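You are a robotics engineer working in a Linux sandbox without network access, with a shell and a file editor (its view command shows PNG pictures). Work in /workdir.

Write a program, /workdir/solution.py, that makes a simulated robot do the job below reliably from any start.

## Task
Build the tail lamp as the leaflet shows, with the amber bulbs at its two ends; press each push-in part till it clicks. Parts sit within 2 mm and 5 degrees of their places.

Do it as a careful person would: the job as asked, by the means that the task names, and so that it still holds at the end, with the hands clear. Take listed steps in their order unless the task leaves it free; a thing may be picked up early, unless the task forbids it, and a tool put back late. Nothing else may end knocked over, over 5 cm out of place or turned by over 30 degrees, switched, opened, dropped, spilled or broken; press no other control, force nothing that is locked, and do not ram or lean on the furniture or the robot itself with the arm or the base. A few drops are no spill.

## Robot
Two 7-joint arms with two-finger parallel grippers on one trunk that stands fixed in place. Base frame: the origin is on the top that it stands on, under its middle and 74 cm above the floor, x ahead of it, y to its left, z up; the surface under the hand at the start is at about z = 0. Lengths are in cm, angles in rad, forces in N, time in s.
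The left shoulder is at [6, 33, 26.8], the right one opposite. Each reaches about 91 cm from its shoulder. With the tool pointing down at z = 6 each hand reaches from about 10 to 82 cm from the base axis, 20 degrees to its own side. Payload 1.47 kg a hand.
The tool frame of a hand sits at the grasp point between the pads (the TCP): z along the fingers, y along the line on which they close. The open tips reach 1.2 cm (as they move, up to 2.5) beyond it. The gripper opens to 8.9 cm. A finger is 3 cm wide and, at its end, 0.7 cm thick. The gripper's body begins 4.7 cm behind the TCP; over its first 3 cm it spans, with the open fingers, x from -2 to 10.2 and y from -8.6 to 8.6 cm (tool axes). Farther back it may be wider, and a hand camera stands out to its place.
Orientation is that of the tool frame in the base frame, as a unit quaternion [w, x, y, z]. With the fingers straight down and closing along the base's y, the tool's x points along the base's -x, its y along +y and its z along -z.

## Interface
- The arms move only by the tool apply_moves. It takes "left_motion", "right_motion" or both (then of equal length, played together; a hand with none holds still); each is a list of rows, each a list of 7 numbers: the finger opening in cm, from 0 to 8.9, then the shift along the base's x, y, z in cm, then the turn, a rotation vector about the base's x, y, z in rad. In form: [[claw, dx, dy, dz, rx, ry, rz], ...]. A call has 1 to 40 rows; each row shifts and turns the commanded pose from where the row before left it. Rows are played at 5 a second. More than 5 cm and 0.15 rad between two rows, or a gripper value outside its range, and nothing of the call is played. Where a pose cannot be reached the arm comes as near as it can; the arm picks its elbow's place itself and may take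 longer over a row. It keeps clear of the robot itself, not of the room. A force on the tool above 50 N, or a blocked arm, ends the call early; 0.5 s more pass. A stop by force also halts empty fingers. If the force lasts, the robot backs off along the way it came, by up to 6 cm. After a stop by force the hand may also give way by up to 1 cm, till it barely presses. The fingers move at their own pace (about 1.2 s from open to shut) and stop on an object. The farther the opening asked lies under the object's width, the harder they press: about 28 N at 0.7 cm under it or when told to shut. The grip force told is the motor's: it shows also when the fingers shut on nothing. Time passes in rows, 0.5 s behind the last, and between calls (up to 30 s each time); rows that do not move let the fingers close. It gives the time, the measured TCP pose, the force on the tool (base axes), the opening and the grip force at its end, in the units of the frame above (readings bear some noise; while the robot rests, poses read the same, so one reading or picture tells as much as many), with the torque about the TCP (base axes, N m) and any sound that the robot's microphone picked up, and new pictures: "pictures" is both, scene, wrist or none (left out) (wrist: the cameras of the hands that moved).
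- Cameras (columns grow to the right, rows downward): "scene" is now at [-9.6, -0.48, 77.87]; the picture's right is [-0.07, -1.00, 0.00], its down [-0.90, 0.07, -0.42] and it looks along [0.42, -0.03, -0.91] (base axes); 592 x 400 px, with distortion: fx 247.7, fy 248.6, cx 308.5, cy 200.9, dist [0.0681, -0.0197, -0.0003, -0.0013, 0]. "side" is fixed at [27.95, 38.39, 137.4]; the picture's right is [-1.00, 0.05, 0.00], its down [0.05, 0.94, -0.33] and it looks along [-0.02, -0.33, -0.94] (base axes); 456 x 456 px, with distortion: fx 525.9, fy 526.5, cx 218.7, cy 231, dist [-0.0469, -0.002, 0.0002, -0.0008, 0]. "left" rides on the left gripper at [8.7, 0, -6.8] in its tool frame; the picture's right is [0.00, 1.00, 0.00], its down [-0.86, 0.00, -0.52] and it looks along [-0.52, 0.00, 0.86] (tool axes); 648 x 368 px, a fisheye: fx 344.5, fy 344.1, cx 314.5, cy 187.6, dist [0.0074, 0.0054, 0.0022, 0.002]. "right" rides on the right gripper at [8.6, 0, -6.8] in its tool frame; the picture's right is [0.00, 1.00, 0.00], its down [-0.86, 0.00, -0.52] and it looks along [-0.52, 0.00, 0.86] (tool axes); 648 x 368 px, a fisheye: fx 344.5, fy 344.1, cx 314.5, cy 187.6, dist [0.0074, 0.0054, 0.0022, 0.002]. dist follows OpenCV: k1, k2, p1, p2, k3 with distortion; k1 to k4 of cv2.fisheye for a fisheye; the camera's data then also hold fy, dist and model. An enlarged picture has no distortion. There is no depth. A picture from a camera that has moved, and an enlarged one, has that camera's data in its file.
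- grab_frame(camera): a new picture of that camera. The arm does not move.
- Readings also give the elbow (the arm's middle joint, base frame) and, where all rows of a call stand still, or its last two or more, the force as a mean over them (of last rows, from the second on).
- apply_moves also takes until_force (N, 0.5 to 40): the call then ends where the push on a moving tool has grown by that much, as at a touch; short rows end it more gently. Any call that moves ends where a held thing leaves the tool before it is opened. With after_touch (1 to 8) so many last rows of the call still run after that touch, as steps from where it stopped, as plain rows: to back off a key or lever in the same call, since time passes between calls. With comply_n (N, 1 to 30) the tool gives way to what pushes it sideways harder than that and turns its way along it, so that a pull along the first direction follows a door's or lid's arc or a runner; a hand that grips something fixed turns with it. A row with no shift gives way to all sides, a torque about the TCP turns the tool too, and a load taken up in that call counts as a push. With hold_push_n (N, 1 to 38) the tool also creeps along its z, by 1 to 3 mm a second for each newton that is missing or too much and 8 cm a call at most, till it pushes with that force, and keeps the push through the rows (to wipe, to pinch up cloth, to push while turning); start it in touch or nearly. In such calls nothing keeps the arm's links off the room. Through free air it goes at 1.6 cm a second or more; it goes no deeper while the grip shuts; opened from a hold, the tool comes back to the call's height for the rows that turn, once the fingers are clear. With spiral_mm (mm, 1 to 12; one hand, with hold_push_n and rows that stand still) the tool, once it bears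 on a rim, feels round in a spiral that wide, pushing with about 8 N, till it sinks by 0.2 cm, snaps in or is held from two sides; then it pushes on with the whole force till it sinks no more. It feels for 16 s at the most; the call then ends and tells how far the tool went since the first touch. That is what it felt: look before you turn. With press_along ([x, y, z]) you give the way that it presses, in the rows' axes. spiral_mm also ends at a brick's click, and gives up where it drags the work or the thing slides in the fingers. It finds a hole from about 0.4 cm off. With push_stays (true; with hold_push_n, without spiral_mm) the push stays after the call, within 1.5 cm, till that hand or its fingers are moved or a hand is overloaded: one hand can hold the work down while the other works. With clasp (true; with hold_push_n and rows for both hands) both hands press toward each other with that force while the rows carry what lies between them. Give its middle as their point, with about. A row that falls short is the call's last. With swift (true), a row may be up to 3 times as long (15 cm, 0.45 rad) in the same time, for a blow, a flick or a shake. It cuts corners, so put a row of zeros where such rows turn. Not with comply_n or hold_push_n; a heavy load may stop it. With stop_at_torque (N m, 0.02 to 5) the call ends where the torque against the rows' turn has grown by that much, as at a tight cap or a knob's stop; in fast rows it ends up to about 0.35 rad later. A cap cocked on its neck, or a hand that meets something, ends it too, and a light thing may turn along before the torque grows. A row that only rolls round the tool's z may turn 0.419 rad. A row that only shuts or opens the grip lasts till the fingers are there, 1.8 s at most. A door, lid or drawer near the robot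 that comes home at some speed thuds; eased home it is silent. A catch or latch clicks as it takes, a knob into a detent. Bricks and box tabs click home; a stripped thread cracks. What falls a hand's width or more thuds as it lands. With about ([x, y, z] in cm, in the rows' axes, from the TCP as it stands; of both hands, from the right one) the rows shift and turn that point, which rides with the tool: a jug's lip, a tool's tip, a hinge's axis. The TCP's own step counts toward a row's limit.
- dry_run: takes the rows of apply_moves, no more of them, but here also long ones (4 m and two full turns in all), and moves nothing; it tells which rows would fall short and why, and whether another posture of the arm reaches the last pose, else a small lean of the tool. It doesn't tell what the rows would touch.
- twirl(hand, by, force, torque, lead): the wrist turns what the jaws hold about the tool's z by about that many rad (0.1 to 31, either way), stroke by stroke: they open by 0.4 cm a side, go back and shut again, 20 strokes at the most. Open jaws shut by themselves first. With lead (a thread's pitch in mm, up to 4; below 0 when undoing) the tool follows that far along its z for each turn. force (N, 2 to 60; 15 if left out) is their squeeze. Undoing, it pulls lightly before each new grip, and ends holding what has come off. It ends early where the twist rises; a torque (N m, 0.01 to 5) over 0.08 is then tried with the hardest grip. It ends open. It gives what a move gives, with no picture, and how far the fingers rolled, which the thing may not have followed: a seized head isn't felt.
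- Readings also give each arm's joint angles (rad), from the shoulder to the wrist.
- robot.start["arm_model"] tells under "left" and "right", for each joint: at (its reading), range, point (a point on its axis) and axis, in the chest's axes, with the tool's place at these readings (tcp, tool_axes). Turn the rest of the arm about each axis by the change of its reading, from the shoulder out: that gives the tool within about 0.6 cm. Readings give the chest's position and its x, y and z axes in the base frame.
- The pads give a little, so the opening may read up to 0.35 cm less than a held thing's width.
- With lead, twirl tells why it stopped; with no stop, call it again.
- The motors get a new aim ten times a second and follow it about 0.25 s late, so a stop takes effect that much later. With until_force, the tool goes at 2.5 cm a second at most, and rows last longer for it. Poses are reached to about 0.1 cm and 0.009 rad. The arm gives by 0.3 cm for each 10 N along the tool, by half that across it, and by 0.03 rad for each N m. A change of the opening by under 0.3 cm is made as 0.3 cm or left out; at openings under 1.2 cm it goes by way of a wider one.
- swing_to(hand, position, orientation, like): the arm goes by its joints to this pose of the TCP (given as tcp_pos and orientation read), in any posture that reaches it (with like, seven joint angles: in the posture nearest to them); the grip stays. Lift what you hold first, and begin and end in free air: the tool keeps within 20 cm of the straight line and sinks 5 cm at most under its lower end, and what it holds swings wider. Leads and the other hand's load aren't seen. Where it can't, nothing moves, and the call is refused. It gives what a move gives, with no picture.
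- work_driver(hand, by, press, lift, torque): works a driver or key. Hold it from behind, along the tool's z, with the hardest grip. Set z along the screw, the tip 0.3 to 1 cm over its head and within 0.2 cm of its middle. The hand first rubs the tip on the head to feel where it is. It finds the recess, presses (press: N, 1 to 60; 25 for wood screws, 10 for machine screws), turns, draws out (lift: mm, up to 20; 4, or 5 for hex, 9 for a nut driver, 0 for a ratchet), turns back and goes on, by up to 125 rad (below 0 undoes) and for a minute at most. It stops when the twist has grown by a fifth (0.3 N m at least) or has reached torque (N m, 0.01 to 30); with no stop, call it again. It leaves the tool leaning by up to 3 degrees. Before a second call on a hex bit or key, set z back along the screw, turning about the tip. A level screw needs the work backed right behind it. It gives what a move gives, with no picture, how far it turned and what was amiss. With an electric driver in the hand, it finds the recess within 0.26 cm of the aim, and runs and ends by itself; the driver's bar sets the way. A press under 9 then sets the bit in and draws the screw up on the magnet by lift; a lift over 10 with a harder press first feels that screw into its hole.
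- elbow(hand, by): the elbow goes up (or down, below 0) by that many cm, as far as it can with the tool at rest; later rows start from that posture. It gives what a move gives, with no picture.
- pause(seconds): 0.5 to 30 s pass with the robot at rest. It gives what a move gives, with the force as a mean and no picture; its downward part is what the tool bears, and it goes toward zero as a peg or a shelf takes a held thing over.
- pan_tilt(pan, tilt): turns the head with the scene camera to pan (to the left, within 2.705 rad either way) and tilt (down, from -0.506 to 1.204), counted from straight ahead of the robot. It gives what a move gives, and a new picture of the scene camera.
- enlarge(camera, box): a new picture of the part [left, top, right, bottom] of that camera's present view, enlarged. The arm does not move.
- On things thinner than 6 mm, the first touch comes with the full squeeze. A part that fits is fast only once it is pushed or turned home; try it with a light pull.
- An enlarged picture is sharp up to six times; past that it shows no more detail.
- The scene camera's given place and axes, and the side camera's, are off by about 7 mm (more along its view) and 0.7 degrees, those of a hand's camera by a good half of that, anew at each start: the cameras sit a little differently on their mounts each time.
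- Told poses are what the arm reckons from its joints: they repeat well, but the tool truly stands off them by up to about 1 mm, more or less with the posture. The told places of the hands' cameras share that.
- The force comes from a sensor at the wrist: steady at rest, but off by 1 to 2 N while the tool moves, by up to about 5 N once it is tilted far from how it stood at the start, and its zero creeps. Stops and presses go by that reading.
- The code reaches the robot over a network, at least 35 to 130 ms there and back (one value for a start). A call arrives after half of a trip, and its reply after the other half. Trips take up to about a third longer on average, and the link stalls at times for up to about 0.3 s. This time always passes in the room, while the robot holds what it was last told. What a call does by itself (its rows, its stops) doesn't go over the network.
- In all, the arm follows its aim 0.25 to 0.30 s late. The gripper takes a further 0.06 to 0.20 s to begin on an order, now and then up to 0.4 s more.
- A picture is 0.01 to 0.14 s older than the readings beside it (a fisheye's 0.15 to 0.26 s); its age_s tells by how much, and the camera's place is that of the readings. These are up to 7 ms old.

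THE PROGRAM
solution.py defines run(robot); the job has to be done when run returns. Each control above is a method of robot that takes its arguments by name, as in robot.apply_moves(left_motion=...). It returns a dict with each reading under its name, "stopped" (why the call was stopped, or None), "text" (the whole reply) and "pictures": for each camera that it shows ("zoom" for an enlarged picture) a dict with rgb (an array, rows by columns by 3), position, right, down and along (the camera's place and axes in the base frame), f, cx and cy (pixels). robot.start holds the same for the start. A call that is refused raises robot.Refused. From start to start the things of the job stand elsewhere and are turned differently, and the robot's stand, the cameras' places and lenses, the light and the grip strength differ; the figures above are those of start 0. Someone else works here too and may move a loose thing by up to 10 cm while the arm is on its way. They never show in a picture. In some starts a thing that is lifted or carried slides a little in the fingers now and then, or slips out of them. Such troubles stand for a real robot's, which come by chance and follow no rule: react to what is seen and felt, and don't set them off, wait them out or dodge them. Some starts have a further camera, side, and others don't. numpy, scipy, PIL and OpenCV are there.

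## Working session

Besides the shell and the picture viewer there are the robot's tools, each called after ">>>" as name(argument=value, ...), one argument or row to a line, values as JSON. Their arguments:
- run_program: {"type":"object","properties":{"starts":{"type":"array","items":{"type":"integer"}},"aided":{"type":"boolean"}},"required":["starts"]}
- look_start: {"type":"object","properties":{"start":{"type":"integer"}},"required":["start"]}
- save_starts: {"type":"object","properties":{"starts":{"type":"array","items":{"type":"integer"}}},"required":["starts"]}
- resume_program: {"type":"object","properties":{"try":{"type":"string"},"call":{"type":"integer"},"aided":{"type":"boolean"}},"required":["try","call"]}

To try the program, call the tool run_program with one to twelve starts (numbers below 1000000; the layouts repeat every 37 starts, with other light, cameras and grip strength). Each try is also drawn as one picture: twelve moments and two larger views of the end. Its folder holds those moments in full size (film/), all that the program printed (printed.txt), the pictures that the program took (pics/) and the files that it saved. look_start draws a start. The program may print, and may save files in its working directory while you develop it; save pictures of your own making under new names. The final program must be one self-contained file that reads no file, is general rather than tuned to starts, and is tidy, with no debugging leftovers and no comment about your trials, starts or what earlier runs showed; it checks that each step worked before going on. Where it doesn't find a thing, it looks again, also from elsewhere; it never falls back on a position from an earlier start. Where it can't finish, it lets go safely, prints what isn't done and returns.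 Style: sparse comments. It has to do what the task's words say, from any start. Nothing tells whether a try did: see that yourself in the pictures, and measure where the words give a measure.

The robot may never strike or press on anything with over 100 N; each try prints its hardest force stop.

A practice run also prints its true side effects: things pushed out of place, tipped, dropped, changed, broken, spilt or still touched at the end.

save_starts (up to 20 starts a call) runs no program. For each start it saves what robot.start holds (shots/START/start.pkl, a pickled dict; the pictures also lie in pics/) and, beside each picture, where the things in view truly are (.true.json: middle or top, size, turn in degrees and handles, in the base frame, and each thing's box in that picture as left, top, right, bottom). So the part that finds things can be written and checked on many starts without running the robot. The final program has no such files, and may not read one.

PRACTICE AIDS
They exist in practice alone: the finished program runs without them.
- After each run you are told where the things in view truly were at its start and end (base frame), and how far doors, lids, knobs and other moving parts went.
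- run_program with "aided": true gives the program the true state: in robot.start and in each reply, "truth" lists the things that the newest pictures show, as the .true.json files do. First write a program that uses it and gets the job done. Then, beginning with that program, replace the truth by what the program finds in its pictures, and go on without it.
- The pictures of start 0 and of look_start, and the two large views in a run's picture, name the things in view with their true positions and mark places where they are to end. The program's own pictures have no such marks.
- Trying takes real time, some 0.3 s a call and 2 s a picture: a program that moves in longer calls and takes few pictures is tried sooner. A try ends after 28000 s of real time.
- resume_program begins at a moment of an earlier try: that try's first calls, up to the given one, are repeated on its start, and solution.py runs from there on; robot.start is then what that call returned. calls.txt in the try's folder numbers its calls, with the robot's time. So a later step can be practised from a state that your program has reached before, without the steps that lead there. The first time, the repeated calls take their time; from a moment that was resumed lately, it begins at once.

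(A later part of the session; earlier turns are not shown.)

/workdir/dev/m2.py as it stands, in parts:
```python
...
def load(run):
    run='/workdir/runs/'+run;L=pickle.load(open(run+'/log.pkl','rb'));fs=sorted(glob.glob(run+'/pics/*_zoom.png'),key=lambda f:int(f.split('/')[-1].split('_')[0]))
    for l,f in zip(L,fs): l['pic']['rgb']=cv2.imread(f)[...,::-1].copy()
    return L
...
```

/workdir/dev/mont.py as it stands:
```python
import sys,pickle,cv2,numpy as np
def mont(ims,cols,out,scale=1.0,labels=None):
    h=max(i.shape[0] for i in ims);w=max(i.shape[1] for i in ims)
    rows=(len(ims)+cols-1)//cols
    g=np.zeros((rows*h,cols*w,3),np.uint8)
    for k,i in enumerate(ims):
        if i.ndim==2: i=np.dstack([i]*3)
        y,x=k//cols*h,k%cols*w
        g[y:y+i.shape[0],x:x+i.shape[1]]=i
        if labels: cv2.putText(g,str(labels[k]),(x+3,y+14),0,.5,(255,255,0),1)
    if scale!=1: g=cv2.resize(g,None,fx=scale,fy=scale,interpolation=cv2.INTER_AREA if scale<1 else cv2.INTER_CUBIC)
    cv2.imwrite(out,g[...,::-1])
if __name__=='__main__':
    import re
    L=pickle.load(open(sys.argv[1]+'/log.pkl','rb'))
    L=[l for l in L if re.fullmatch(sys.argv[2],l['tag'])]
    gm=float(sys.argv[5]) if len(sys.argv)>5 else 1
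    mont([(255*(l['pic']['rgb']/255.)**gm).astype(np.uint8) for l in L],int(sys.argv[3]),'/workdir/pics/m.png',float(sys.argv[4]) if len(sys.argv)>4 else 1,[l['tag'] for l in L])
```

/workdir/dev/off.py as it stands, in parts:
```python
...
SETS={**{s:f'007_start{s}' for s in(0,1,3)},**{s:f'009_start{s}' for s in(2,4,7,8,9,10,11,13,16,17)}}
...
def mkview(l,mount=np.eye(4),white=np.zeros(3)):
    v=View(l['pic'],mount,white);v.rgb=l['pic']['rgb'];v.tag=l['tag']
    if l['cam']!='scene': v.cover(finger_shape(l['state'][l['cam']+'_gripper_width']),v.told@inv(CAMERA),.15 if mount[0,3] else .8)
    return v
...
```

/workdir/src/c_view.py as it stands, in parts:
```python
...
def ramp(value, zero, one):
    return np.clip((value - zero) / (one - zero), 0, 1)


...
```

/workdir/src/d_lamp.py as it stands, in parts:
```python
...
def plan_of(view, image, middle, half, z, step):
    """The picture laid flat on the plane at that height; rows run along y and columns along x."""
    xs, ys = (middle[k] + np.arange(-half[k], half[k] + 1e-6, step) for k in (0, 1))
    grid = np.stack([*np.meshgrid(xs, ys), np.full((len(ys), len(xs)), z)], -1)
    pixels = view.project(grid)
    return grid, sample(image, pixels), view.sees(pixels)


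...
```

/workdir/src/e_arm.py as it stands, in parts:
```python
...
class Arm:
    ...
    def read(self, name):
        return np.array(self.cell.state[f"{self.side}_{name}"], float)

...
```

```bash
cd /workdir; cat src/e_arm.py dev/cell0.py dev/off.py dev/m2.py
```

```text
# ---------------------------------------------------------------- moving

class Trouble(Exception):
    """A step did not go as planned; it may be tried again."""


class Arm:
    def __init__(self, cell, side):
        self.cell, self.side = cell, side
        self.claw = OPEN
        self.mount = np.eye(4)
        self.offset = np.zeros(3)
        self.level = 0.0
        self.sign = 1 if side == "left" else -1

    def read(self, name):
        return np.array(self.cell.state[f"{self.side}_{name}"], float)

    @property
    def joints(self):
        return self.read("joint angles")

    @property
    def width(self):
        return float(self.read("gripper_width"))

    @property
    def tool(self):
        w, x, y, z = self.read("orientation")
        return pose(self.read("tcp_pos") + self.offset, Rotation.from_quat([x, y, z, w]).as_matrix())

    @property
    def other(self):
        return next(arm for arm in self.cell.arms.values() if arm is not self)

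    def clearance(self, q, floor=0.0):
        """Least gap of each posture to the room, to the robot, and to what stands lower than floor."""
        room, places = self.cell.room, balls(self.side, q)
        gaps = np.minimum(room.gap(places, BALLS[:, 4]), places[..., 2] - BALLS[:, 5] - floor)
        far = LINK >= 2
        gaps[:, far] = np.minimum(gaps[:, far], room.gap_to_robot(places[:, far], BALLS[far, 5], self.side))
        gaps[:, far] = np.minimum(gaps[:, far], norm(places[:, far] - SHOULDER[self.side]) - BALLS[far, 5] - 9)
        gaps[:, ~far] = np.minimum(gaps[:, ~far], np.hypot(places[:, ~far, 0] + 4, places[:, ~far, 1]) - 14)
        others = balls(self.other.side, self.other.joints)[0]
        apart = norm(places[:, :, None] - others) - BALLS[:, 5, None] - BALLS[:, 5] - 3
        origins, axes = links(self.side, q)
        tips = origins[:, 3, None] + np.einsum("nij,kj->nki", axes[:, 3], [(0, 4, 1.5), (0, -4, 1.5), (0, 0, 3)])
        tip_gaps = np.minimum(room.gap(tips, 2.0), tips[..., 2] - floor - 2).min(1) if floor else 9
        return np.minimum(np.minimum(gaps.min(1), apart.min((1, 2))), tip_gaps)

    def strain(self, q):
        """How awkward each posture is: near a joint's end, elbow low, wrist twisted, or near something."""
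        ends = np.maximum(0.3 - np.minimum(q - LOWEST, HIGHEST - q), 0).sum(1)
        elbow = links(self.side, q)[0][:, 1, 2]
        twisted = np.maximum(np.abs(q[:, [0, 2, 4]]) - 1.0, 0).sum(1)
        gap = self.clearance(q)
        return 8 * ends + 0.15 * np.maximum(45 - elbow, 0) + twisted + 0.5 * np.maximum(3 - gap, 0) + 99 * (gap < 0)

    def posture(self, *poses):
        """The best posture at the first pose from which the arm can slide on through the others, and its cost."""
        q = postures(self.side, poses[0])
        if not len(q):
            return None, np.inf
        cost, before = self.strain(q), q
        for T in poses[1:]:
            after = postures(self.side, T)
            if not len(after):
                return None, np.inf
            steps = norm((before[:, None] - after) * (0.5, 1, 0.5, 1, 1, 1, 1))
            nearest = steps.argmin(1)
            cost = np.maximum(cost, self.strain(after)[nearest]) + 8 * np.maximum(steps.min(1) - 0.35, 0)
            before = after[nearest]
        best = (cost + 0.35 * norm((q - self.joints) * (1, 1, 1, 1, 1, 1, 0.3))).argmin()
        return (q[best], cost[best]) if cost[best] < 50 else (None, np.inf)

    def passable(self, a, b, floor):
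        t = np.linspace(0, 1, int(8 + 7 * np.abs(b - a).max()))[:, None]
        q = a + (b - a) * t
        gaps, tcp = self.clearance(q, floor), links(self.side, q)[0][:, 3]
        straight = tcp[0] + (tcp[-1] - tcp[0]) * t
        return (gaps.min() > min(0.3, gaps[0] - 0.2, gaps[-1] - 0.2) and norm(tcp - straight).max() < 16
                and tcp[:, 2].min() > min(tcp[0, 2], tcp[-1, 2]) - 3.5)

    def route(self, goal, floor):
        start = self.joints
        if self.passable(start, goal, floor):
            return [goal]
        for spread in np.linspace(0.15, 0.7, 8):
            for legs in (2, 3, 4):
                stops = start + (goal - start) * np.arange(1, legs)[:, None] / legs
                tries = np.clip(stops + self.cell.random.normal(0, spread, (40, 1, 7)), LOWEST + 0.1, HIGHEST - 0.1)
                gaps = self.clearance(tries.reshape(-1, 7), floor).reshape(40, -1).min(1)
                for k in np.argsort(-gaps)[:min(6, (gaps > 1).sum())]:
                    path = [start, *tries[k], goal]
                    if all(self.passable(a, b, floor) for a, b in zip(path, path[1:])):
                        return path[1:]
        raise Trouble("no free way for the arm")

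    def swing(self, T, q=None, floor=8.0):
        q = self.posture(T)[0] if q is None else q
        if q is None:
            raise Trouble("a pose is out of reach")
        stops = self.route(q, floor)
        while stops:
            origins, axes = links(self.side, stops[0])
            x, y, z, w = Rotation.from_matrix(axes[0, 3]).as_quat().tolist()
            try:
                self.cell.call("swing_to", hand=self.side, position=(origins[0, 3] - self.offset).tolist(),
                               orientation=[w, x, y, z], like=stops[0].tolist())
            except self.cell.robot.Refused:
                print('refused', self.joints, stops[0])
                if np.abs(stops[0] - self.joints).max() < 0.25 or len(stops) > 8:
                    raise Trouble("the arm found no way") from None
                stops.insert(0, (stops[0] + self.joints) / 2)
                continue
            if self.cell.state["stopped"]:
                raise Trouble(f"the arm stopped: {self.cell.state['stopped']}")
            stops.pop(0)

    def rows(self, rows, **options):
        rows = [[float(self.claw), *map(float, row)] for row in rows]
        return self.cell.call("apply_moves", **{f"{self.side}_motion": rows}, **options)

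    def steps(self, T, step=2.0):
        now = self.tool
        whole = np.r_[T[:3, 3] - now[:3, 3], rotvec(T[:3, :3] @ now[:3, :3].T)]
        n = int(np.clip(np.ceil(max(norm(whole[:3]) / step, norm(whole[3:]) / 0.12)), 1, 36))
        return [whole / n] * n

    def slide(self, T, step=2.0, **options):
        return self.rows(self.steps(T, step) + [np.zeros(6)], **options)

    def grip(self, opening):
        self.claw = float(np.clip(opening, 0, OPEN))
        self.rows([np.zeros(6)] * 2)

    def rise(self, height=15.0):
        now = self.tool
        if now[2, 3] < height - 0.5:
            self.slide(shifted(now, Z * (height - now[2, 3])), 3.0)

    def park(self):
        place = (33, 31 if self.side == "left" else -28, 30)
        if norm(self.tool[:3, 3] - place) > 2:
            self.rise()
            aims = [pose(place, turn(Z * yaw) @ DOWN) for yaw in (0, TAU / 4, -TAU / 4, TAU / 2)]
            choices = [(T, *self.posture(T)) for T in aims]
            self.swing(*min(choices, key=lambda c: c[2] + (0 if c[1] is None else 0.3 * abs(c[1][6] - self.joints[6])))[:2])
import pickle,sys
np.set_printoptions(precision=2,suppress=True,linewidth=170)
WIDE=[130.5,0,498.5,368]
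class Cell:
    def __init__(s,robot):
        s.robot=robot;s.state=robot.start;s.room=Room();s.random=np.random.default_rng(0);s.arms={k:Arm(s,k) for k in('left','right')};s.log=[];s.n=0;s.k=0
    def call(s,name,**k):
        s.k+=1;s.last=getattr(s.robot,name)(**k);s.state={**s.state,**s.last};return s.state
    def snap(s,cam,tag,box):
        p=s.call('enlarge',camera=cam,box=[float(b) for b in box])['pictures']['zoom'];s.n+=1
        s.log.append(dict(tag=tag,cam=cam,n=s.k,pic={k:v for k,v in p.items() if k!='rgb'},state={k:v for k,v in s.state.items() if k not in('pictures','arm_model','text')}))
    def zoom(s,a,tag,P,r):
        c=move(inv(a.tool@CAMERA),P);th=np.arctan2(norm(c[:2]),c[2]);u=np.array([314.5,187.6])+344.5*th*unit(c[:2]);h=min(184,max(31,344.5*r/norm(c)))
        u=np.clip(u,h,np.array([648,368])-h);s.snap(a.side,tag,[*(u-h),*(u+h)])
    def say(s,a,tag):
        ex={k:str(v)[:150] for k,v in s.last.items() if not k.startswith(('left','right','chest','head','stopped in')) and k not in('pictures','text','truth','clock') and v is not None}
        print(s.k,tag,a.tool[:3,3],'F',a.read('force'),'w',a.width,a.read('grip_force'),ex,flush=True)
def tip(w): return 5.91+5.5*np.sqrt(1-((w/2-.9)/5.5)**2)+6.1-15
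# offline loader
import sys,pickle,glob,json,time,os
for f in('a_geom','b_kin','c_view','d_lamp','d_parts','d_find'):
    if os.path.exists(f'/workdir/src/{f}.py'): exec(compile(open(f'/workdir/src/{f}.py').read(),f,'exec'))
sys.path.insert(0,'/workdir/dev')
from mont import mont
from m2 import load
np.set_printoptions(precision=3,suppress=True,linewidth=170)
SETS={**{s:f'007_start{s}' for s in(0,1,3)},**{s:f'009_start{s}' for s in(2,4,7,8,9,10,11,13,16,17)}}
def truth(s):
    seen={}
    for f in glob.glob(f'/workdir/shots/{s%37}/pics/*.true.json'):
        for t in json.load(open(f))['things']: seen[(t['name'],tuple(t['centre']))]=t
    return list(seen.values())
def mkview(l,mount=np.eye(4),white=np.zeros(3)):
    v=View(l['pic'],mount,white);v.rgb=l['pic']['rgb'];v.tag=l['tag']
    if l['cam']!='scene': v.cover(finger_shape(l['state'][l['cam']+'_gripper_width']),v.told@inv(CAMERA),.15 if mount[0,3] else .8)
    return v
def dots(v,P,col=(255,0,255),im=None,r=5):
    im=v.rgb.copy() if im is None else im
    for u in v.project(P):
        if abs(u).max()<5000: cv2.circle(im,tuple((u*8).round().astype(int)),r,col,-1,cv2.LINE_AA,3)
    return im
def show(v,shape,T,col=(255,0,255),im=None,px=4):
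    return dots(v,move(T,shape.edges(move(inv(T),v.eye),px/v.scale(T[:3,3]))[0]),col,im)
# montage from runs without rgb in the log: m2.py run regex cols scale [gamma]
import sys,re,pickle,cv2,glob,numpy as np
sys.path.insert(0,'/workdir/dev')
from mont import mont
def load(run):
    run='/workdir/runs/'+run;L=pickle.load(open(run+'/log.pkl','rb'));fs=sorted(glob.glob(run+'/pics/*_zoom.png'),key=lambda f:int(f.split('/')[-1].split('_')[0]))
    for l,f in zip(L,fs): l['pic']['rgb']=cv2.imread(f)[...,::-1].copy()
    return L
if __name__=='__main__':
    L=[l for l in load(sys.argv[1]) if re.search(sys.argv[2],l['tag'])]
    gm=float(sys.argv[5]) if len(sys.argv)>5 else 1
    mont([(255*(l['pic']['rgb']/255.)**gm).astype(np.uint8) for l in L],int(sys.argv[3]),'/workdir/pics/m.png',float(sys.argv[4]),[l['tag'] for l in L])
```

```bash
cd /workdir; cat dev/e4.py; cat dev/mont.py; python dev/m2.py 009_start10 'S[lr]' 4 0.75; cat shots/10/pics/*scene*.true.json | head -c 2500
```

```text
import pickle,sys
class Cell:
    def __init__(s,robot):
        s.robot=robot;s.state=robot.start;s.room=Room();s.random=np.random.default_rng(0);s.arms={k:Arm(s,k) for k in('left','right')};s.log=[];s.n=0
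    def call(s,name,**k):
        s.state={**s.state,**getattr(s.robot,name)(**k)};return s.state
    def snap(s,cam,tag,box):
        p=s.call('enlarge',camera=cam,box=[float(b) for b in box])['pictures']['zoom'];s.n+=1
        s.log.append(dict(tag=tag,cam=cam,n=s.n,pic={k:v for k,v in p.items() if k!='rgb'},state={k:v for k,v in s.state.items() if k not in('pictures','arm_model','text')}))
def run(robot):
    c=Cell(robot);H=np.array(robot.start['truth'][0]['centre']);sys.stdout=open('out.txt','w');c.room.leaflet=(52,-25,35)
    WIDE=[130.5,0,498.5,368]
    try:
        c.snap('scene','start',[0,0,592,400])
        for a in sorted(c.arms.values(),key=lambda a:-a.sign*a.tool[1,3]): a.park()
        p=robot.start['pictures']['scene'];f=p['f']
        v=np.array([34,0,0])-p['position'];u=np.array([p['cx']+f*(v@p['right'])/(v@p['along']),p['cy']+f*(v@p['down'])/(v@p['along'])])
        c.snap('scene','mid',[*(u-f*np.array([.5,.338])),*(u+f*np.array([.5,.338]))])
        for h,a in c.arms.items():
            for i,yaw in enumerate((0,2.0,-2.0)):
                R=turn(Z*yaw*a.sign)@DOWN;T=pose([H[0],H[1],20]-R@X*3,R)
                try: a.swing(T);c.call('pause',seconds=.5);c.snap(h,f'C{h[0]}{i}',WIDE)
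                except (Trouble,robot.Refused) as e: print(h,'C',i,e)
            for i,yaw in enumerate((-2.356,2.356,.785,-.785)):
                R=turn(Z*yaw*a.sign)@DOWN
                for back in(10,7,4):
                    T=pose([34,29*a.sign,28]+R@X*back,R)
                    if a.posture(T)[0] is not None: break
                try: a.swing(T);c.call('pause',seconds=.5);c.snap(h,f'S{h[0]}{i}',WIDE);print(h,i,back,a.joints)
                except (Trouble,robot.Refused) as e: print(h,'S',i,e)
            a.park()
    finally: pickle.dump(c.log,open('log.pkl','wb'));sys.stdout.flush()
import sys,pickle,cv2,numpy as np
def mont(ims,cols,out,scale=1.0,labels=None):
    h=max(i.shape[0] for i in ims);w=max(i.shape[1] for i in ims)
    rows=(len(ims)+cols-1)//cols
    g=np.zeros((rows*h,cols*w,3),np.uint8)
    for k,i in enumerate(ims):
        if i.ndim==2: i=np.dstack([i]*3)
        y,x=k//cols*h,k%cols*w
        g[y:y+i.shape[0],x:x+i.shape[1]]=i
        if labels: cv2.putText(g,str(labels[k]),(x+3,y+14),0,.5,(255,255,0),1)
    if scale!=1: g=cv2.resize(g,None,fx=scale,fy=scale,interpolation=cv2.INTER_AREA if scale<1 else cv2.INTER_CUBIC)
    cv2.imwrite(out,g[...,::-1])
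if __name__=='__main__':
    import re
    L=pickle.load(open(sys.argv[1]+'/log.pkl','rb'))
    L=[l for l in L if re.fullmatch(sys.argv[2],l['tag'])]
    gm=float(sys.argv[5]) if len(sys.argv)>5 else 1
    mont([(255*(l['pic']['rgb']/255.)**gm).astype(np.uint8) for l in L],int(sys.argv[3]),'/workdir/pics/m.png',float(sys.argv[4]) if len(sys.argv)>4 else 1,[l['tag'] for l in L])
{"time_s": 0.0, "things": [{"name": "tail lamp housing", "centre": [29.5, -4.9, 1.9], "size": [32.0, 15.6, 3.8], "yaw": -177.0, "tilt": 0, "foot_top_z": [0.0, 3.8], "box": [285, 160, 344, 254]}, {"name": "reflector cup", "centre": [44.2, 36.4, 1.8], "size": [4.8, 4.8, 1.8], "yaw": -19.0, "tilt": 0, "foot_top_z": [0.9, 2.7], "box": [179, 160, 195, 174]}, {"name": "reflector cup", "centre": [47.6, 21.9, 1.5], "size": [4.8, 4.8, 1.8], "yaw": -76.0, "tilt": 27, "foot_top_z": [-0.7, 3.7], "box": [226, 153, 240, 163]}, {"name": "reflector cup", "centre": [35.8, 33.2, 1.8], "size": [4.8, 4.8, 1.8], "yaw": -90.0, "tilt": 0, "foot_top_z": [0.9, 2.7], "box": [185, 181, 202, 195]}, {"name": "reflector cup", "centre": [37.3, 14.3, 1.5], "size": [4.8, 4.8, 1.8], "yaw": -107.0, "tilt": 26, "foot_top_z": [-0.6, 3.6], "box": [247, 176, 262, 190]}, {"name": "steel collar", "centre": [38.6, 21.4, 2.0], "size": [1.6, 1.6, 2.2], "yaw": -135.0, "tilt": 0, "foot_top_z": [0.9, 3.1], "box": [229, 176, 235, 182]}, {"name": "steel collar", "centre": [22.7, 20.3, 2.0], "size": [1.6, 1.6, 2.2], "yaw": -78.0, "tilt": 0, "foot_top_z": [0.9, 3.1], "box": [228, 220, 234, 227]}, {"name": "amber bulb", "centre": [28.8, 23.7, 3.0], "size": [2.0, 2.0, 3.7], "yaw": -90.0, "tilt": 0, "foot_top_z": [1.1, 4.8], "box": [218, 201, 225, 209]}, {"name": "clear bulb", "centre": [28.8, 33.7, 3.0], "size": [2.0, 2.0, 3.7], "yaw": -90.0, "tilt":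 0, "foot_top_z": [1.1, 4.8], "box": [183, 203, 192, 211]}, {"name": "clear bulb", "centre": [26.3, 28.1, 2.8], "size": [2.0, 2.0, 3.7], "yaw": 1.0, "tilt": 0, "foot_top_z": [0.9, 4.6], "box": [201, 209, 210, 218]}, {"name": "amber bulb", "centre": [24.9, 9.7, 1.0], "size": [2.0, 2.0, 3.7], "yaw": 60.0, "tilt": 90, "foot_top_z": [-0.2, 2.1], "box": [263, 212, 271, 223]}, {"name": "small plate bulb", "centre": [30.7, 13.7, 0.6], "size": [1.1, 1.1, 2.4], "yaw": -6.0, "tilt": 90, "foot_top_z": [-0.2, 1.3]}, {"name": "red lens", "centre": [46.1, -27.4, 3.0], "size": [11.4, 5.8, 4.5], "yaw": -90.0, "tilt": 9, "foot_top_z": [0.0, 6.0], "box": [356, 143, 394, 166]}, {"name": "indicator lens", "centre": [34.7, -26.6, 3.2], "size": [5.8, 5.8, 4.5], "yaw": 89.0, "tilt": 0, "foot_top_z": [0.9, 5.4], "box": [367, 171, 390, 194]}, {"name": "indicator lens", "centre": [34.7, -38.6, 3.2], "size": [5.8, 5.8, 4.5], "yaw": -86.0, "tilt": 0, "foot_top_z": [0.9, 5.4], "box": [402, 169, 428, 193]}, {"name": "small plate lens", "centre": [16.3, -33.3, 1.3], "size": [4.2, 2.6, 3.2], "y
```

View /workdir/pics/m.png

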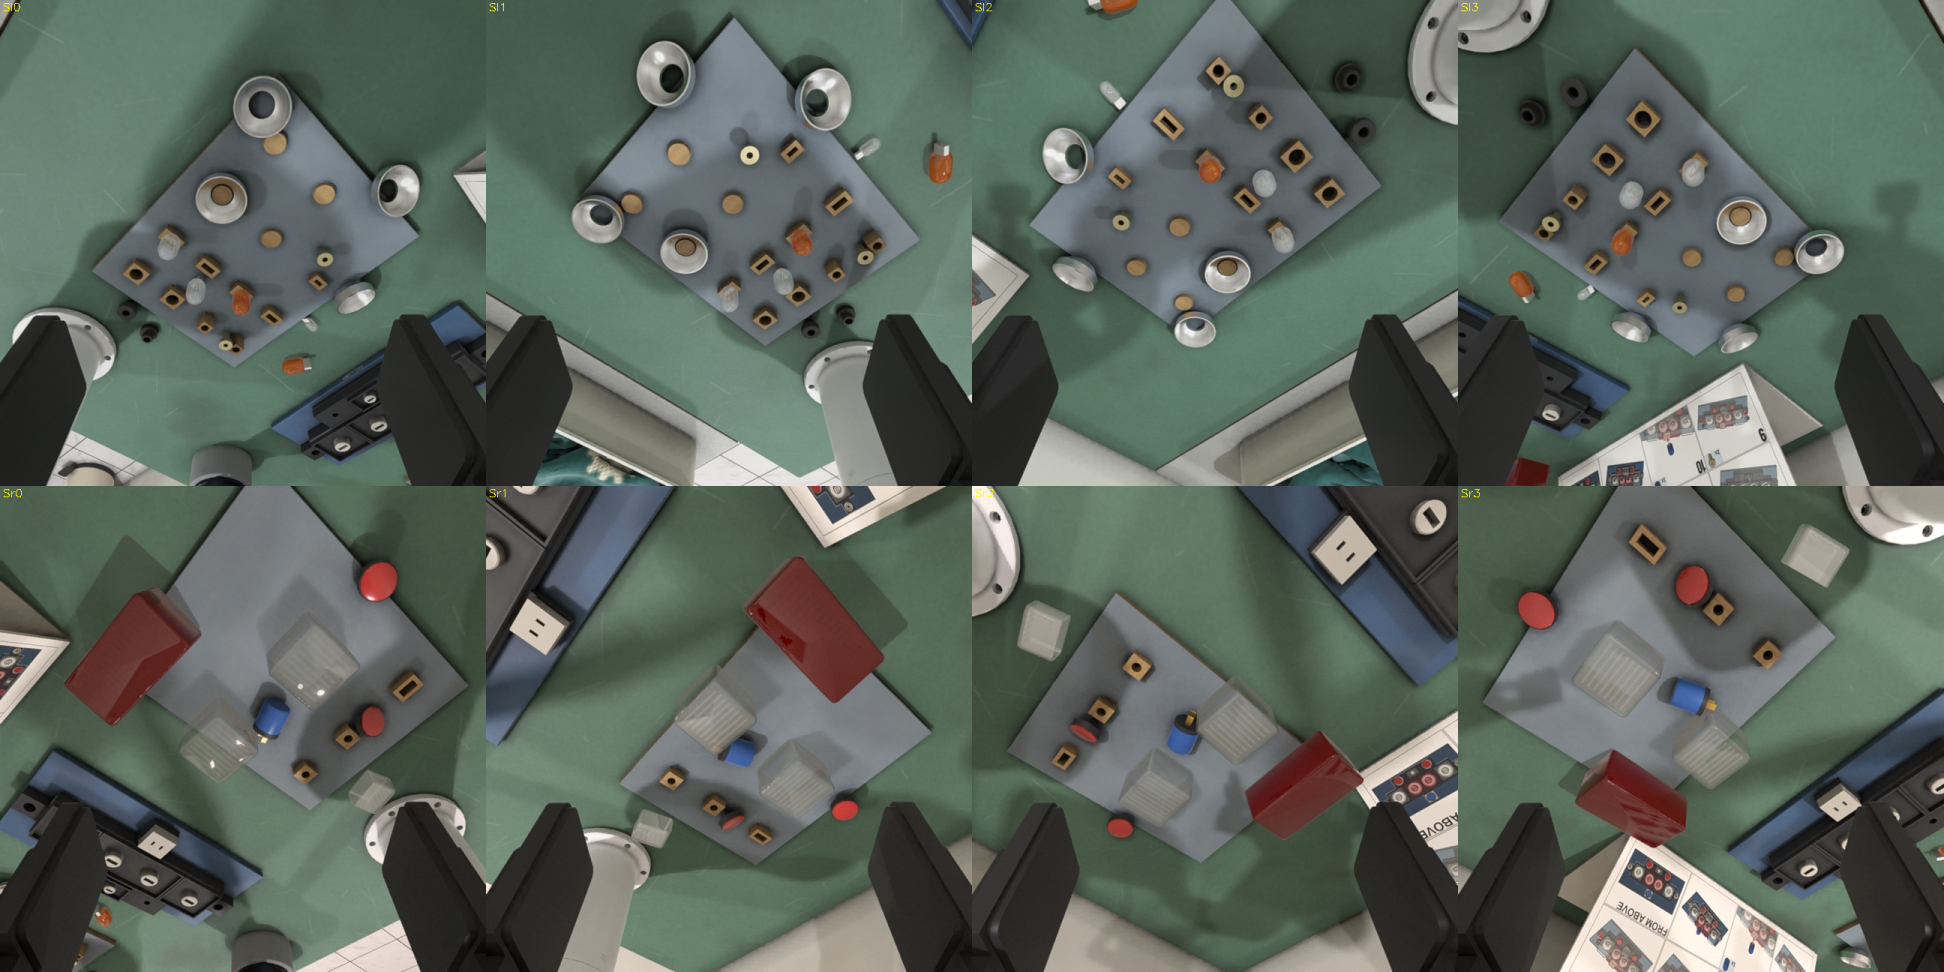

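```bash
cd /workdir; cat > dev/col.py <<'E'
exec(open('/workdir/dev/off.py').read())
M=pickle.load(open('dev/mounts.pkl','rb'))
ims=[];lab=[]
for s in (0,2,7,11,13,17):
    L=load(SETS[s])
    for h in 'lr':
        vs=[mkview(l,M[s,h][0]) for l in L if l['tag'].startswith('S'+h)]
        im=np.zeros((300,400,3),np.uint8)
        acc=np.zeros((300,400,4))
        for v in vs:
            g,t,seen=plan_of(v,v.tone,(33,30 if h=='l' else -30),(18,18),1.0,.08)
            t=t[seen];a=t[:,0]-t[:,1];b=t[:,2]-t[:,1]
            i=np.clip(((a+.6)*200).astype(int),0,399);j=np.clip(((.7-b)*200).astype(int),0,299)
            np.add.at(acc,(j,i),np.c_[np.exp(t)-10,np.ones(len(t))])
        col=acc[...,:3]/np.maximum(acc[...,3:],1);im=(np.clip(col*1.4,0,255)*np.clip(np.log1p(acc[...,3:])/3.5,0,1)).astype(np.uint8)
        for a in np.arange(-.4,1.4,.2): im[::4,int((a+.6)*200+.5)%400]=(90,90,90) if abs(a)>.01 else (255,255,255)
        for b in np.arange(-.6,.7,.2): im[int((.7-b)*200+.5),::4]=(90,90,90) if abs(b)>.01 else (255,255,255)
        ims.append(im);lab.append(f'{s}{h}')
mont(ims,4,'pics/m.png',1,lab)
E
python dev/col.py
```

```text
(no output)
```

View /workdir/pics/m.png

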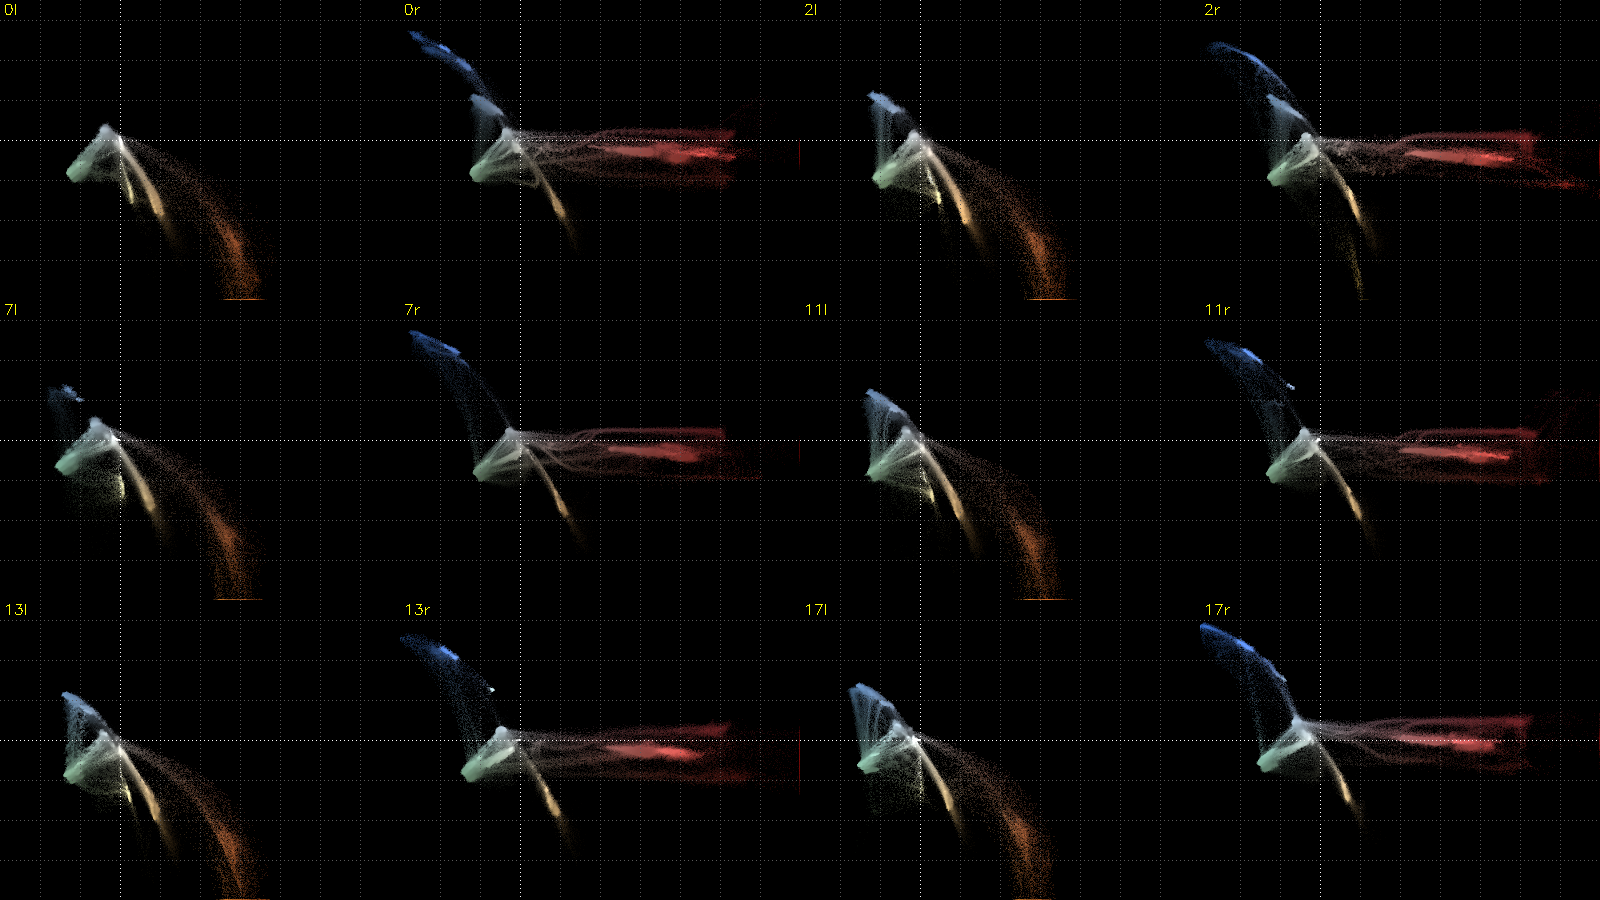

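```bash
cd /workdir; cat > dev/col2.py <<'E'
exec(open('/workdir/dev/off.py').read())
M=pickle.load(open('dev/mounts.pkl','rb'))
def balance(v):
    r,g,b=np.moveaxis(v.tone[::4,::4],2,0);m=(r-g<-.12)&(b-g<-.06)&(g>3.8)
    return np.median((r-g)[m]),np.median((b-g)[m]),np.percentile(g[m],[10,50,90])
ims=[];lab=[]
for s in SETS:
    L=load(SETS[s])
    for h in 'lr':
        vs=[mkview(l,M[s,h][0]) for l in L if l['tag'].startswith('S'+h)]
        B=[balance(v) for v in vs]
        print(s,h,np.round([b[0] for b in B],2),np.round([b[1] for b in B],2),np.round([b[2][1] for b in B],2),np.round([b[2][2] for b in B],2))
        if (s,h) in((13,'r'),(7,'r'),(13,'l')):
            v=vs[1];r,g,b=np.moveaxis(v.tone,2,0)
            ims+=[v.rgb,(ramp(r-g,-.3,.1)*255).astype(np.uint8),(ramp(r-b,-.2,.15)*255).astype(np.uint8)]
mont(ims,3,'pics/m.png',.8)
E
python dev/col2.py
```

```text
0 l [-0.22 -0.22 -0.23 -0.23] [-0.15 -0.14 -0.16 -0.16] [4.84 4.83 4.8  4.77] [5.   5.   4.93 4.94]
0 r [-0.21 -0.22 -0.22 -0.22] [-0.15 -0.16 -0.17 -0.17] [4.73 4.75 4.72 4.7 ] [4.95 4.94 4.93 4.93]
1 l [-0.25 -0.24 -0.26 -0.26] [-0.13 -0.12 -0.14 -0.14] [4.78 4.87 4.77 4.87] [4.97 5.05 4.91 5.02]
1 r [-0.24 -0.25 -0.25 -0.25] [-0.14 -0.14 -0.15 -0.15] [4.54 4.54 4.58 4.52] [4.8  4.75 4.81 4.75]
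3 l [-0.26 -0.24 -0.26 -0.27] [-0.11 -0.09 -0.12 -0.12] [4.71 4.83 4.71 4.79] [4.91 5.04 4.85 4.92]
3 r [-0.22 -0.23 -0.24 -0.23] [-0.13 -0.13 -0.14 -0.14] [4.85 4.85 4.74 4.68] [5.05 4.99 4.93 4.89]
2 l [-0.18 -0.17 -0.19 -0.2 ] [-0.17 -0.16 -0.18 -0.18] [4.95 4.93 4.96 4.87] [5.12 5.11 5.09 5.07]
2 r [-0.22 -0.22 -0.22 -0.22] [-0.17 -0.18 -0.19 -0.18] [4.99 4.87 4.66 4.8 ] [5.16 5.04 4.89 5.01]
4 l [-0.21 -0.2  -0.23 -0.23] [-0.13 -0.12 -0.14 -0.14] [4.9  5.04 4.91 4.82] [5.03 5.16 5.01 5.01]
4 r [-0.25 -0.26 -0.26 -0.26] [-0.13 -0.13 -0.14 -0.14] [4.85 4.86 4.68 4.71] [5.05 5.02 4.88 4.96]
7 l [-0.27 -0.26 -0.28 -0.28] [-0.11 -0.1  -0.12 -0.13] [4.87 4.85 4.76 4.75] [5.03 5.01 4.9  4.94]
7 r [-0.19 -0.2  -0.2  -0.2 ] [-0.15 -0.15 -0.16 -0.16] [4.64 4.58 4.49 4.59] [4.85 4.77 4.73 4.82]
8 l [-0.25 -0.23 -0.25 -0.25] [-0.1  -0.09 -0.11 -0.11] [4.81 4.84 4.8  4.6 ] [5.01 5.05 4.97 4.84]
8 r [-0.25 -0.25 -0.26 -0.25] [-0.11 -0.11 -0.12 -0.12] [4.71 4.71 4.56 4.6 ] [4.92 4.88 4.8  4.84]
9 l [-0.27 -0.25 -0.28 -0.28] [-0.11 -0.09 -0.12 -0.12] [4.93 5.01 4.83 4.74] [5.07 5.19 4.99 4.94]
9 r [-0.22 -0.23 -0.23 -0.23] [-0.15 -0.15 -0.16 -0.16] [4.75 4.68 4.64 4.7 ] [4.91 4.83 4.85 4.86]
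10 l [-0.23 -0.22 -0.24 -0.24] [-0.13 -0.13 -0.15 -0.15] [4.83 4.88 4.81 4.78] [4.97 5.01 4.93 4.92]
10 r [-0.17 -0.18 -0.19 -0.18] [-0.17 -0.17 -0.18 -0.18] [4.68 4.75 4.63 4.73] [4.96 4.94 4.88 4.95]
11 l [-0.22 -0.2  -0.23 -0.23] [-0.15 -0.13 -0.16 -0.16] [4.89 4.97 4.84 4.73] [5.05 5.13 5.01 4.97]
11 r [-0.23 -0.23 -0.23 -0.23] [-0.16 -0.16 -0.17 -0.17] [4.8  4.84 4.72 4.77] [4.98 5.   4.95 4.93]
13 l [-0.24 -0.22 -0.24 -0.25] [-0.16 -0.15 -0.17 -0.17] [4.97 4.95 4.81 4.78] [5.14 5.15 4.96 4.99]
13 r [-0.24 -0.25 -0.25 -0.25] [-0.14 -0.15 -0.15 -0.15] [4.94 4.86 4.73 4.81] [5.13 5.03 4.94 5.  ]
16 l [-0.24 -0.23 -0.25 -0.25] [-0.16 -0.14 -0.16 -0.17] [4.91 5.01 4.94 4.73] [5.08 5.16 5.07 4.95]
16 r [-0.2  -0.21 -0.21 -0.21] [-0.15 -0.15 -0.16 -0.16] [4.97 4.95 4.74 4.86] [5.14 5.12 4.95 5.01]
17 l [-0.27 -0.25 -0.27 -0.28] [-0.12 -0.1  -0.12 -0.13] [5.02 5.01 4.95 4.84] [5.2  5.18 5.09 5.05]
17 r [-0.27 -0.27 -0.28 -0.27] [-0.1  -0.1  -0.11 -0.11] [4.87 4.93 4.89 4.88] [4.98 5.08 5.06 5.02]
```

View /workdir/pics/m.png

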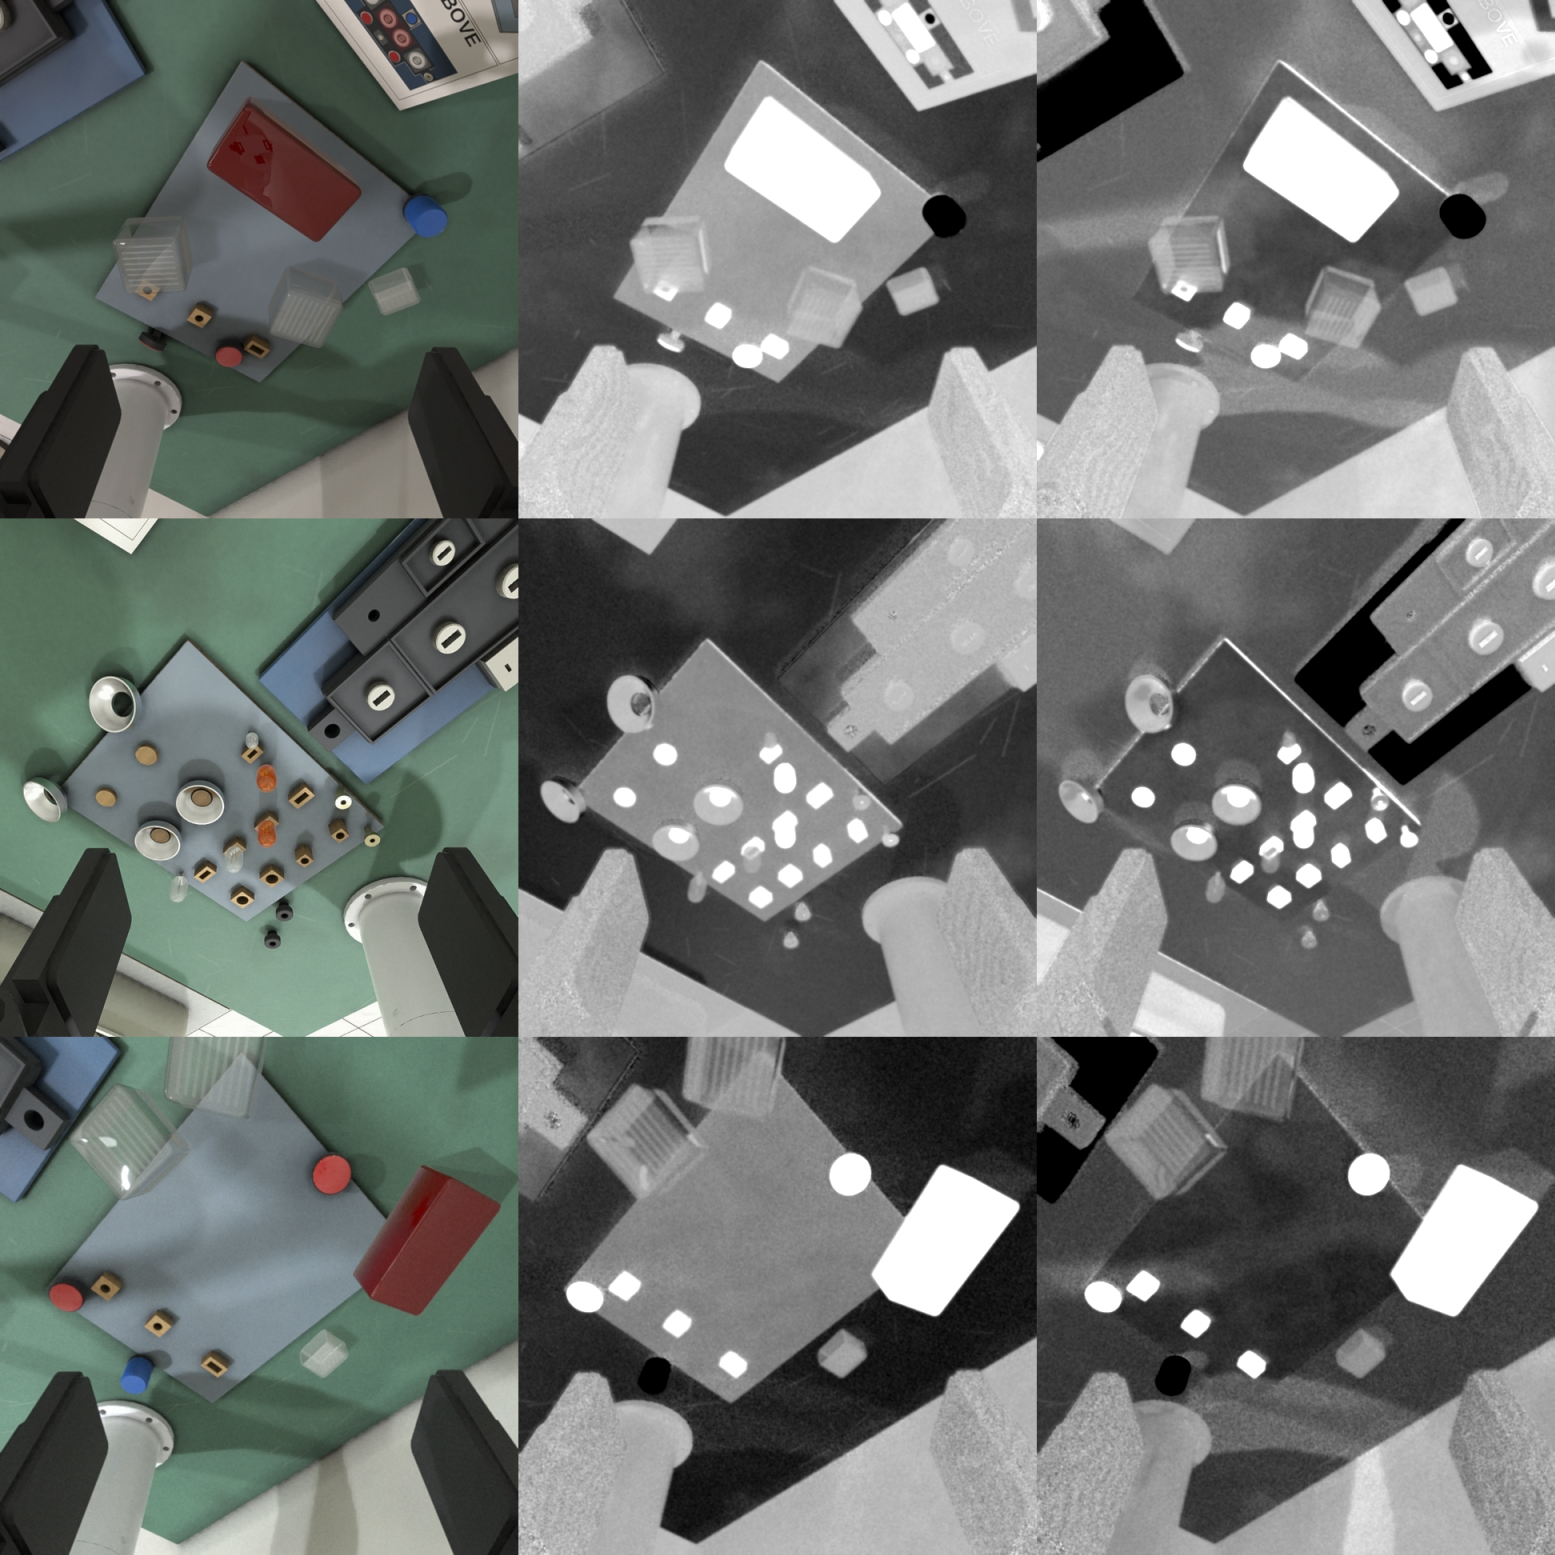

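```bash
cd /workdir; python - <<'E'
import sys;sys.path.insert(0,'dev')
from m2 import *
for r in('008_start12','014_start9','011_start9'):
    print(r,' '.join(l['tag'] for l in pickle.load(open('runs/'+r+'/log.pkl','rb'))))
E
python dev/m2.py 008_start12 'lens' 5 0.6 0.8
```

```text
008_start12 reflector cup pre reflector cup held reflector cup hover reflector cup after reflector cup pre reflector cup held reflector cup hover reflector cup after amber bulb pre amber bulb held amber bulb hover amber bulb after clear bulb pre clear bulb held clear bulb hover clear bulb after small plate bulb pre small plate bulb held small plate bulb hover small plate bulb after indicator lens pre indicator lens held indicator lens hover indicator lens after red lens pre red lens held red lens hover red lens after
014_start9 refl side0 refl side1 refl own refl hover refl after relay side0 relay side1 relay own relay hover relay after slens side0 slens side1 slens own slens hover slens after ilens side0 ilens side1 ilens own ilens hover ilens after grommet side0 grommet side1 grommet own grommet hover grommet after grommet after2
011_start9 grommet side0 grommet side1 grommet own grommet hover grommet after collar side0 collar side1 collar own collar hover collar after bulb side0 bulb side1 bulb own bulb hover bulb after sbulb side0 sbulb side1 sbulb own sbulb hover sbulb after cup side0 cup side1 cup own cup hover cup after
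```

View /workdir/pics/m.png

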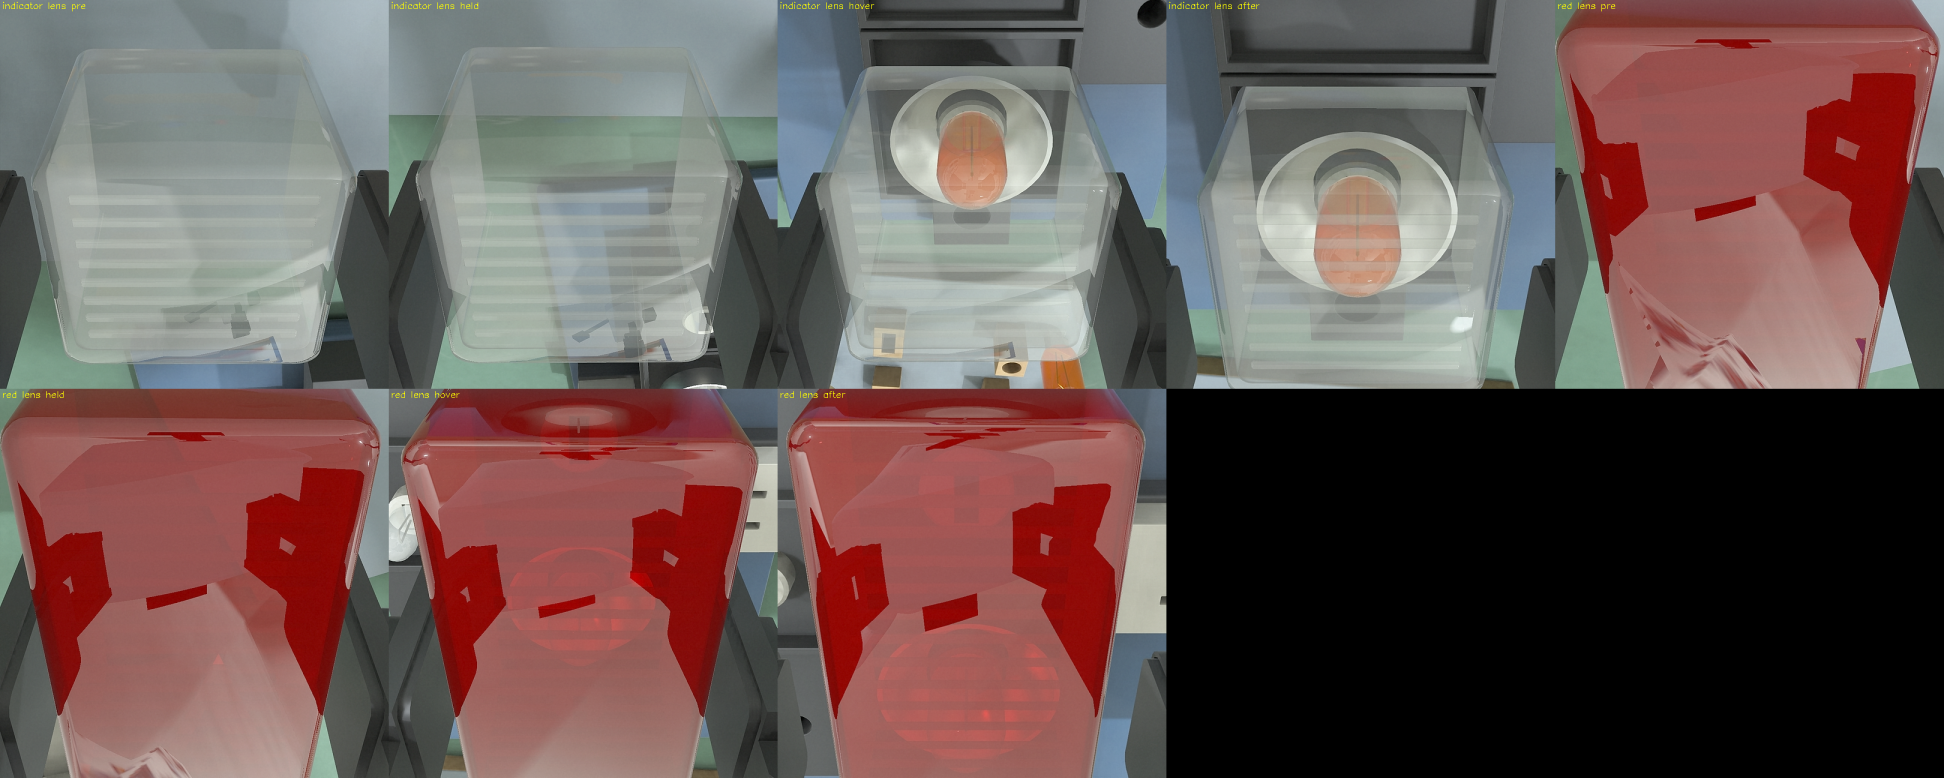

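```bash
cd /workdir; cat > dev/t.py <<'E'
exec(open('/workdir/dev/off.py').read())
ims=[];lab=[]
for s in (0,2,4,7,8,9,11,13,17):
    L=load(SETS[s])
    v=mkview(L[0]);g,t,seen=plan_of(v,v.rgb,(42,-5),(42,70),0,.25);t=t*seen[...,None]
    v=mkview(L[1]);g,t2,seen=plan_of(v,v.rgb,(42,-5),(42,70),0,.25)
    t[seen]=t2[seen]
    t=np.ascontiguousarray(t.transpose(1,0,2)[::-1,::-1])
    for x in(50,60,70): t[int((84-x)*4),::6]=(255,0,255)
    for y in(-60,-50,50): t[::6,int((65-y)*4)]=(255,0,255)
    ims.append(t);lab.append(s)
mont(ims,3,'pics/m.png',1,lab)
E
python dev/t.py
```

```text
(no output)
```

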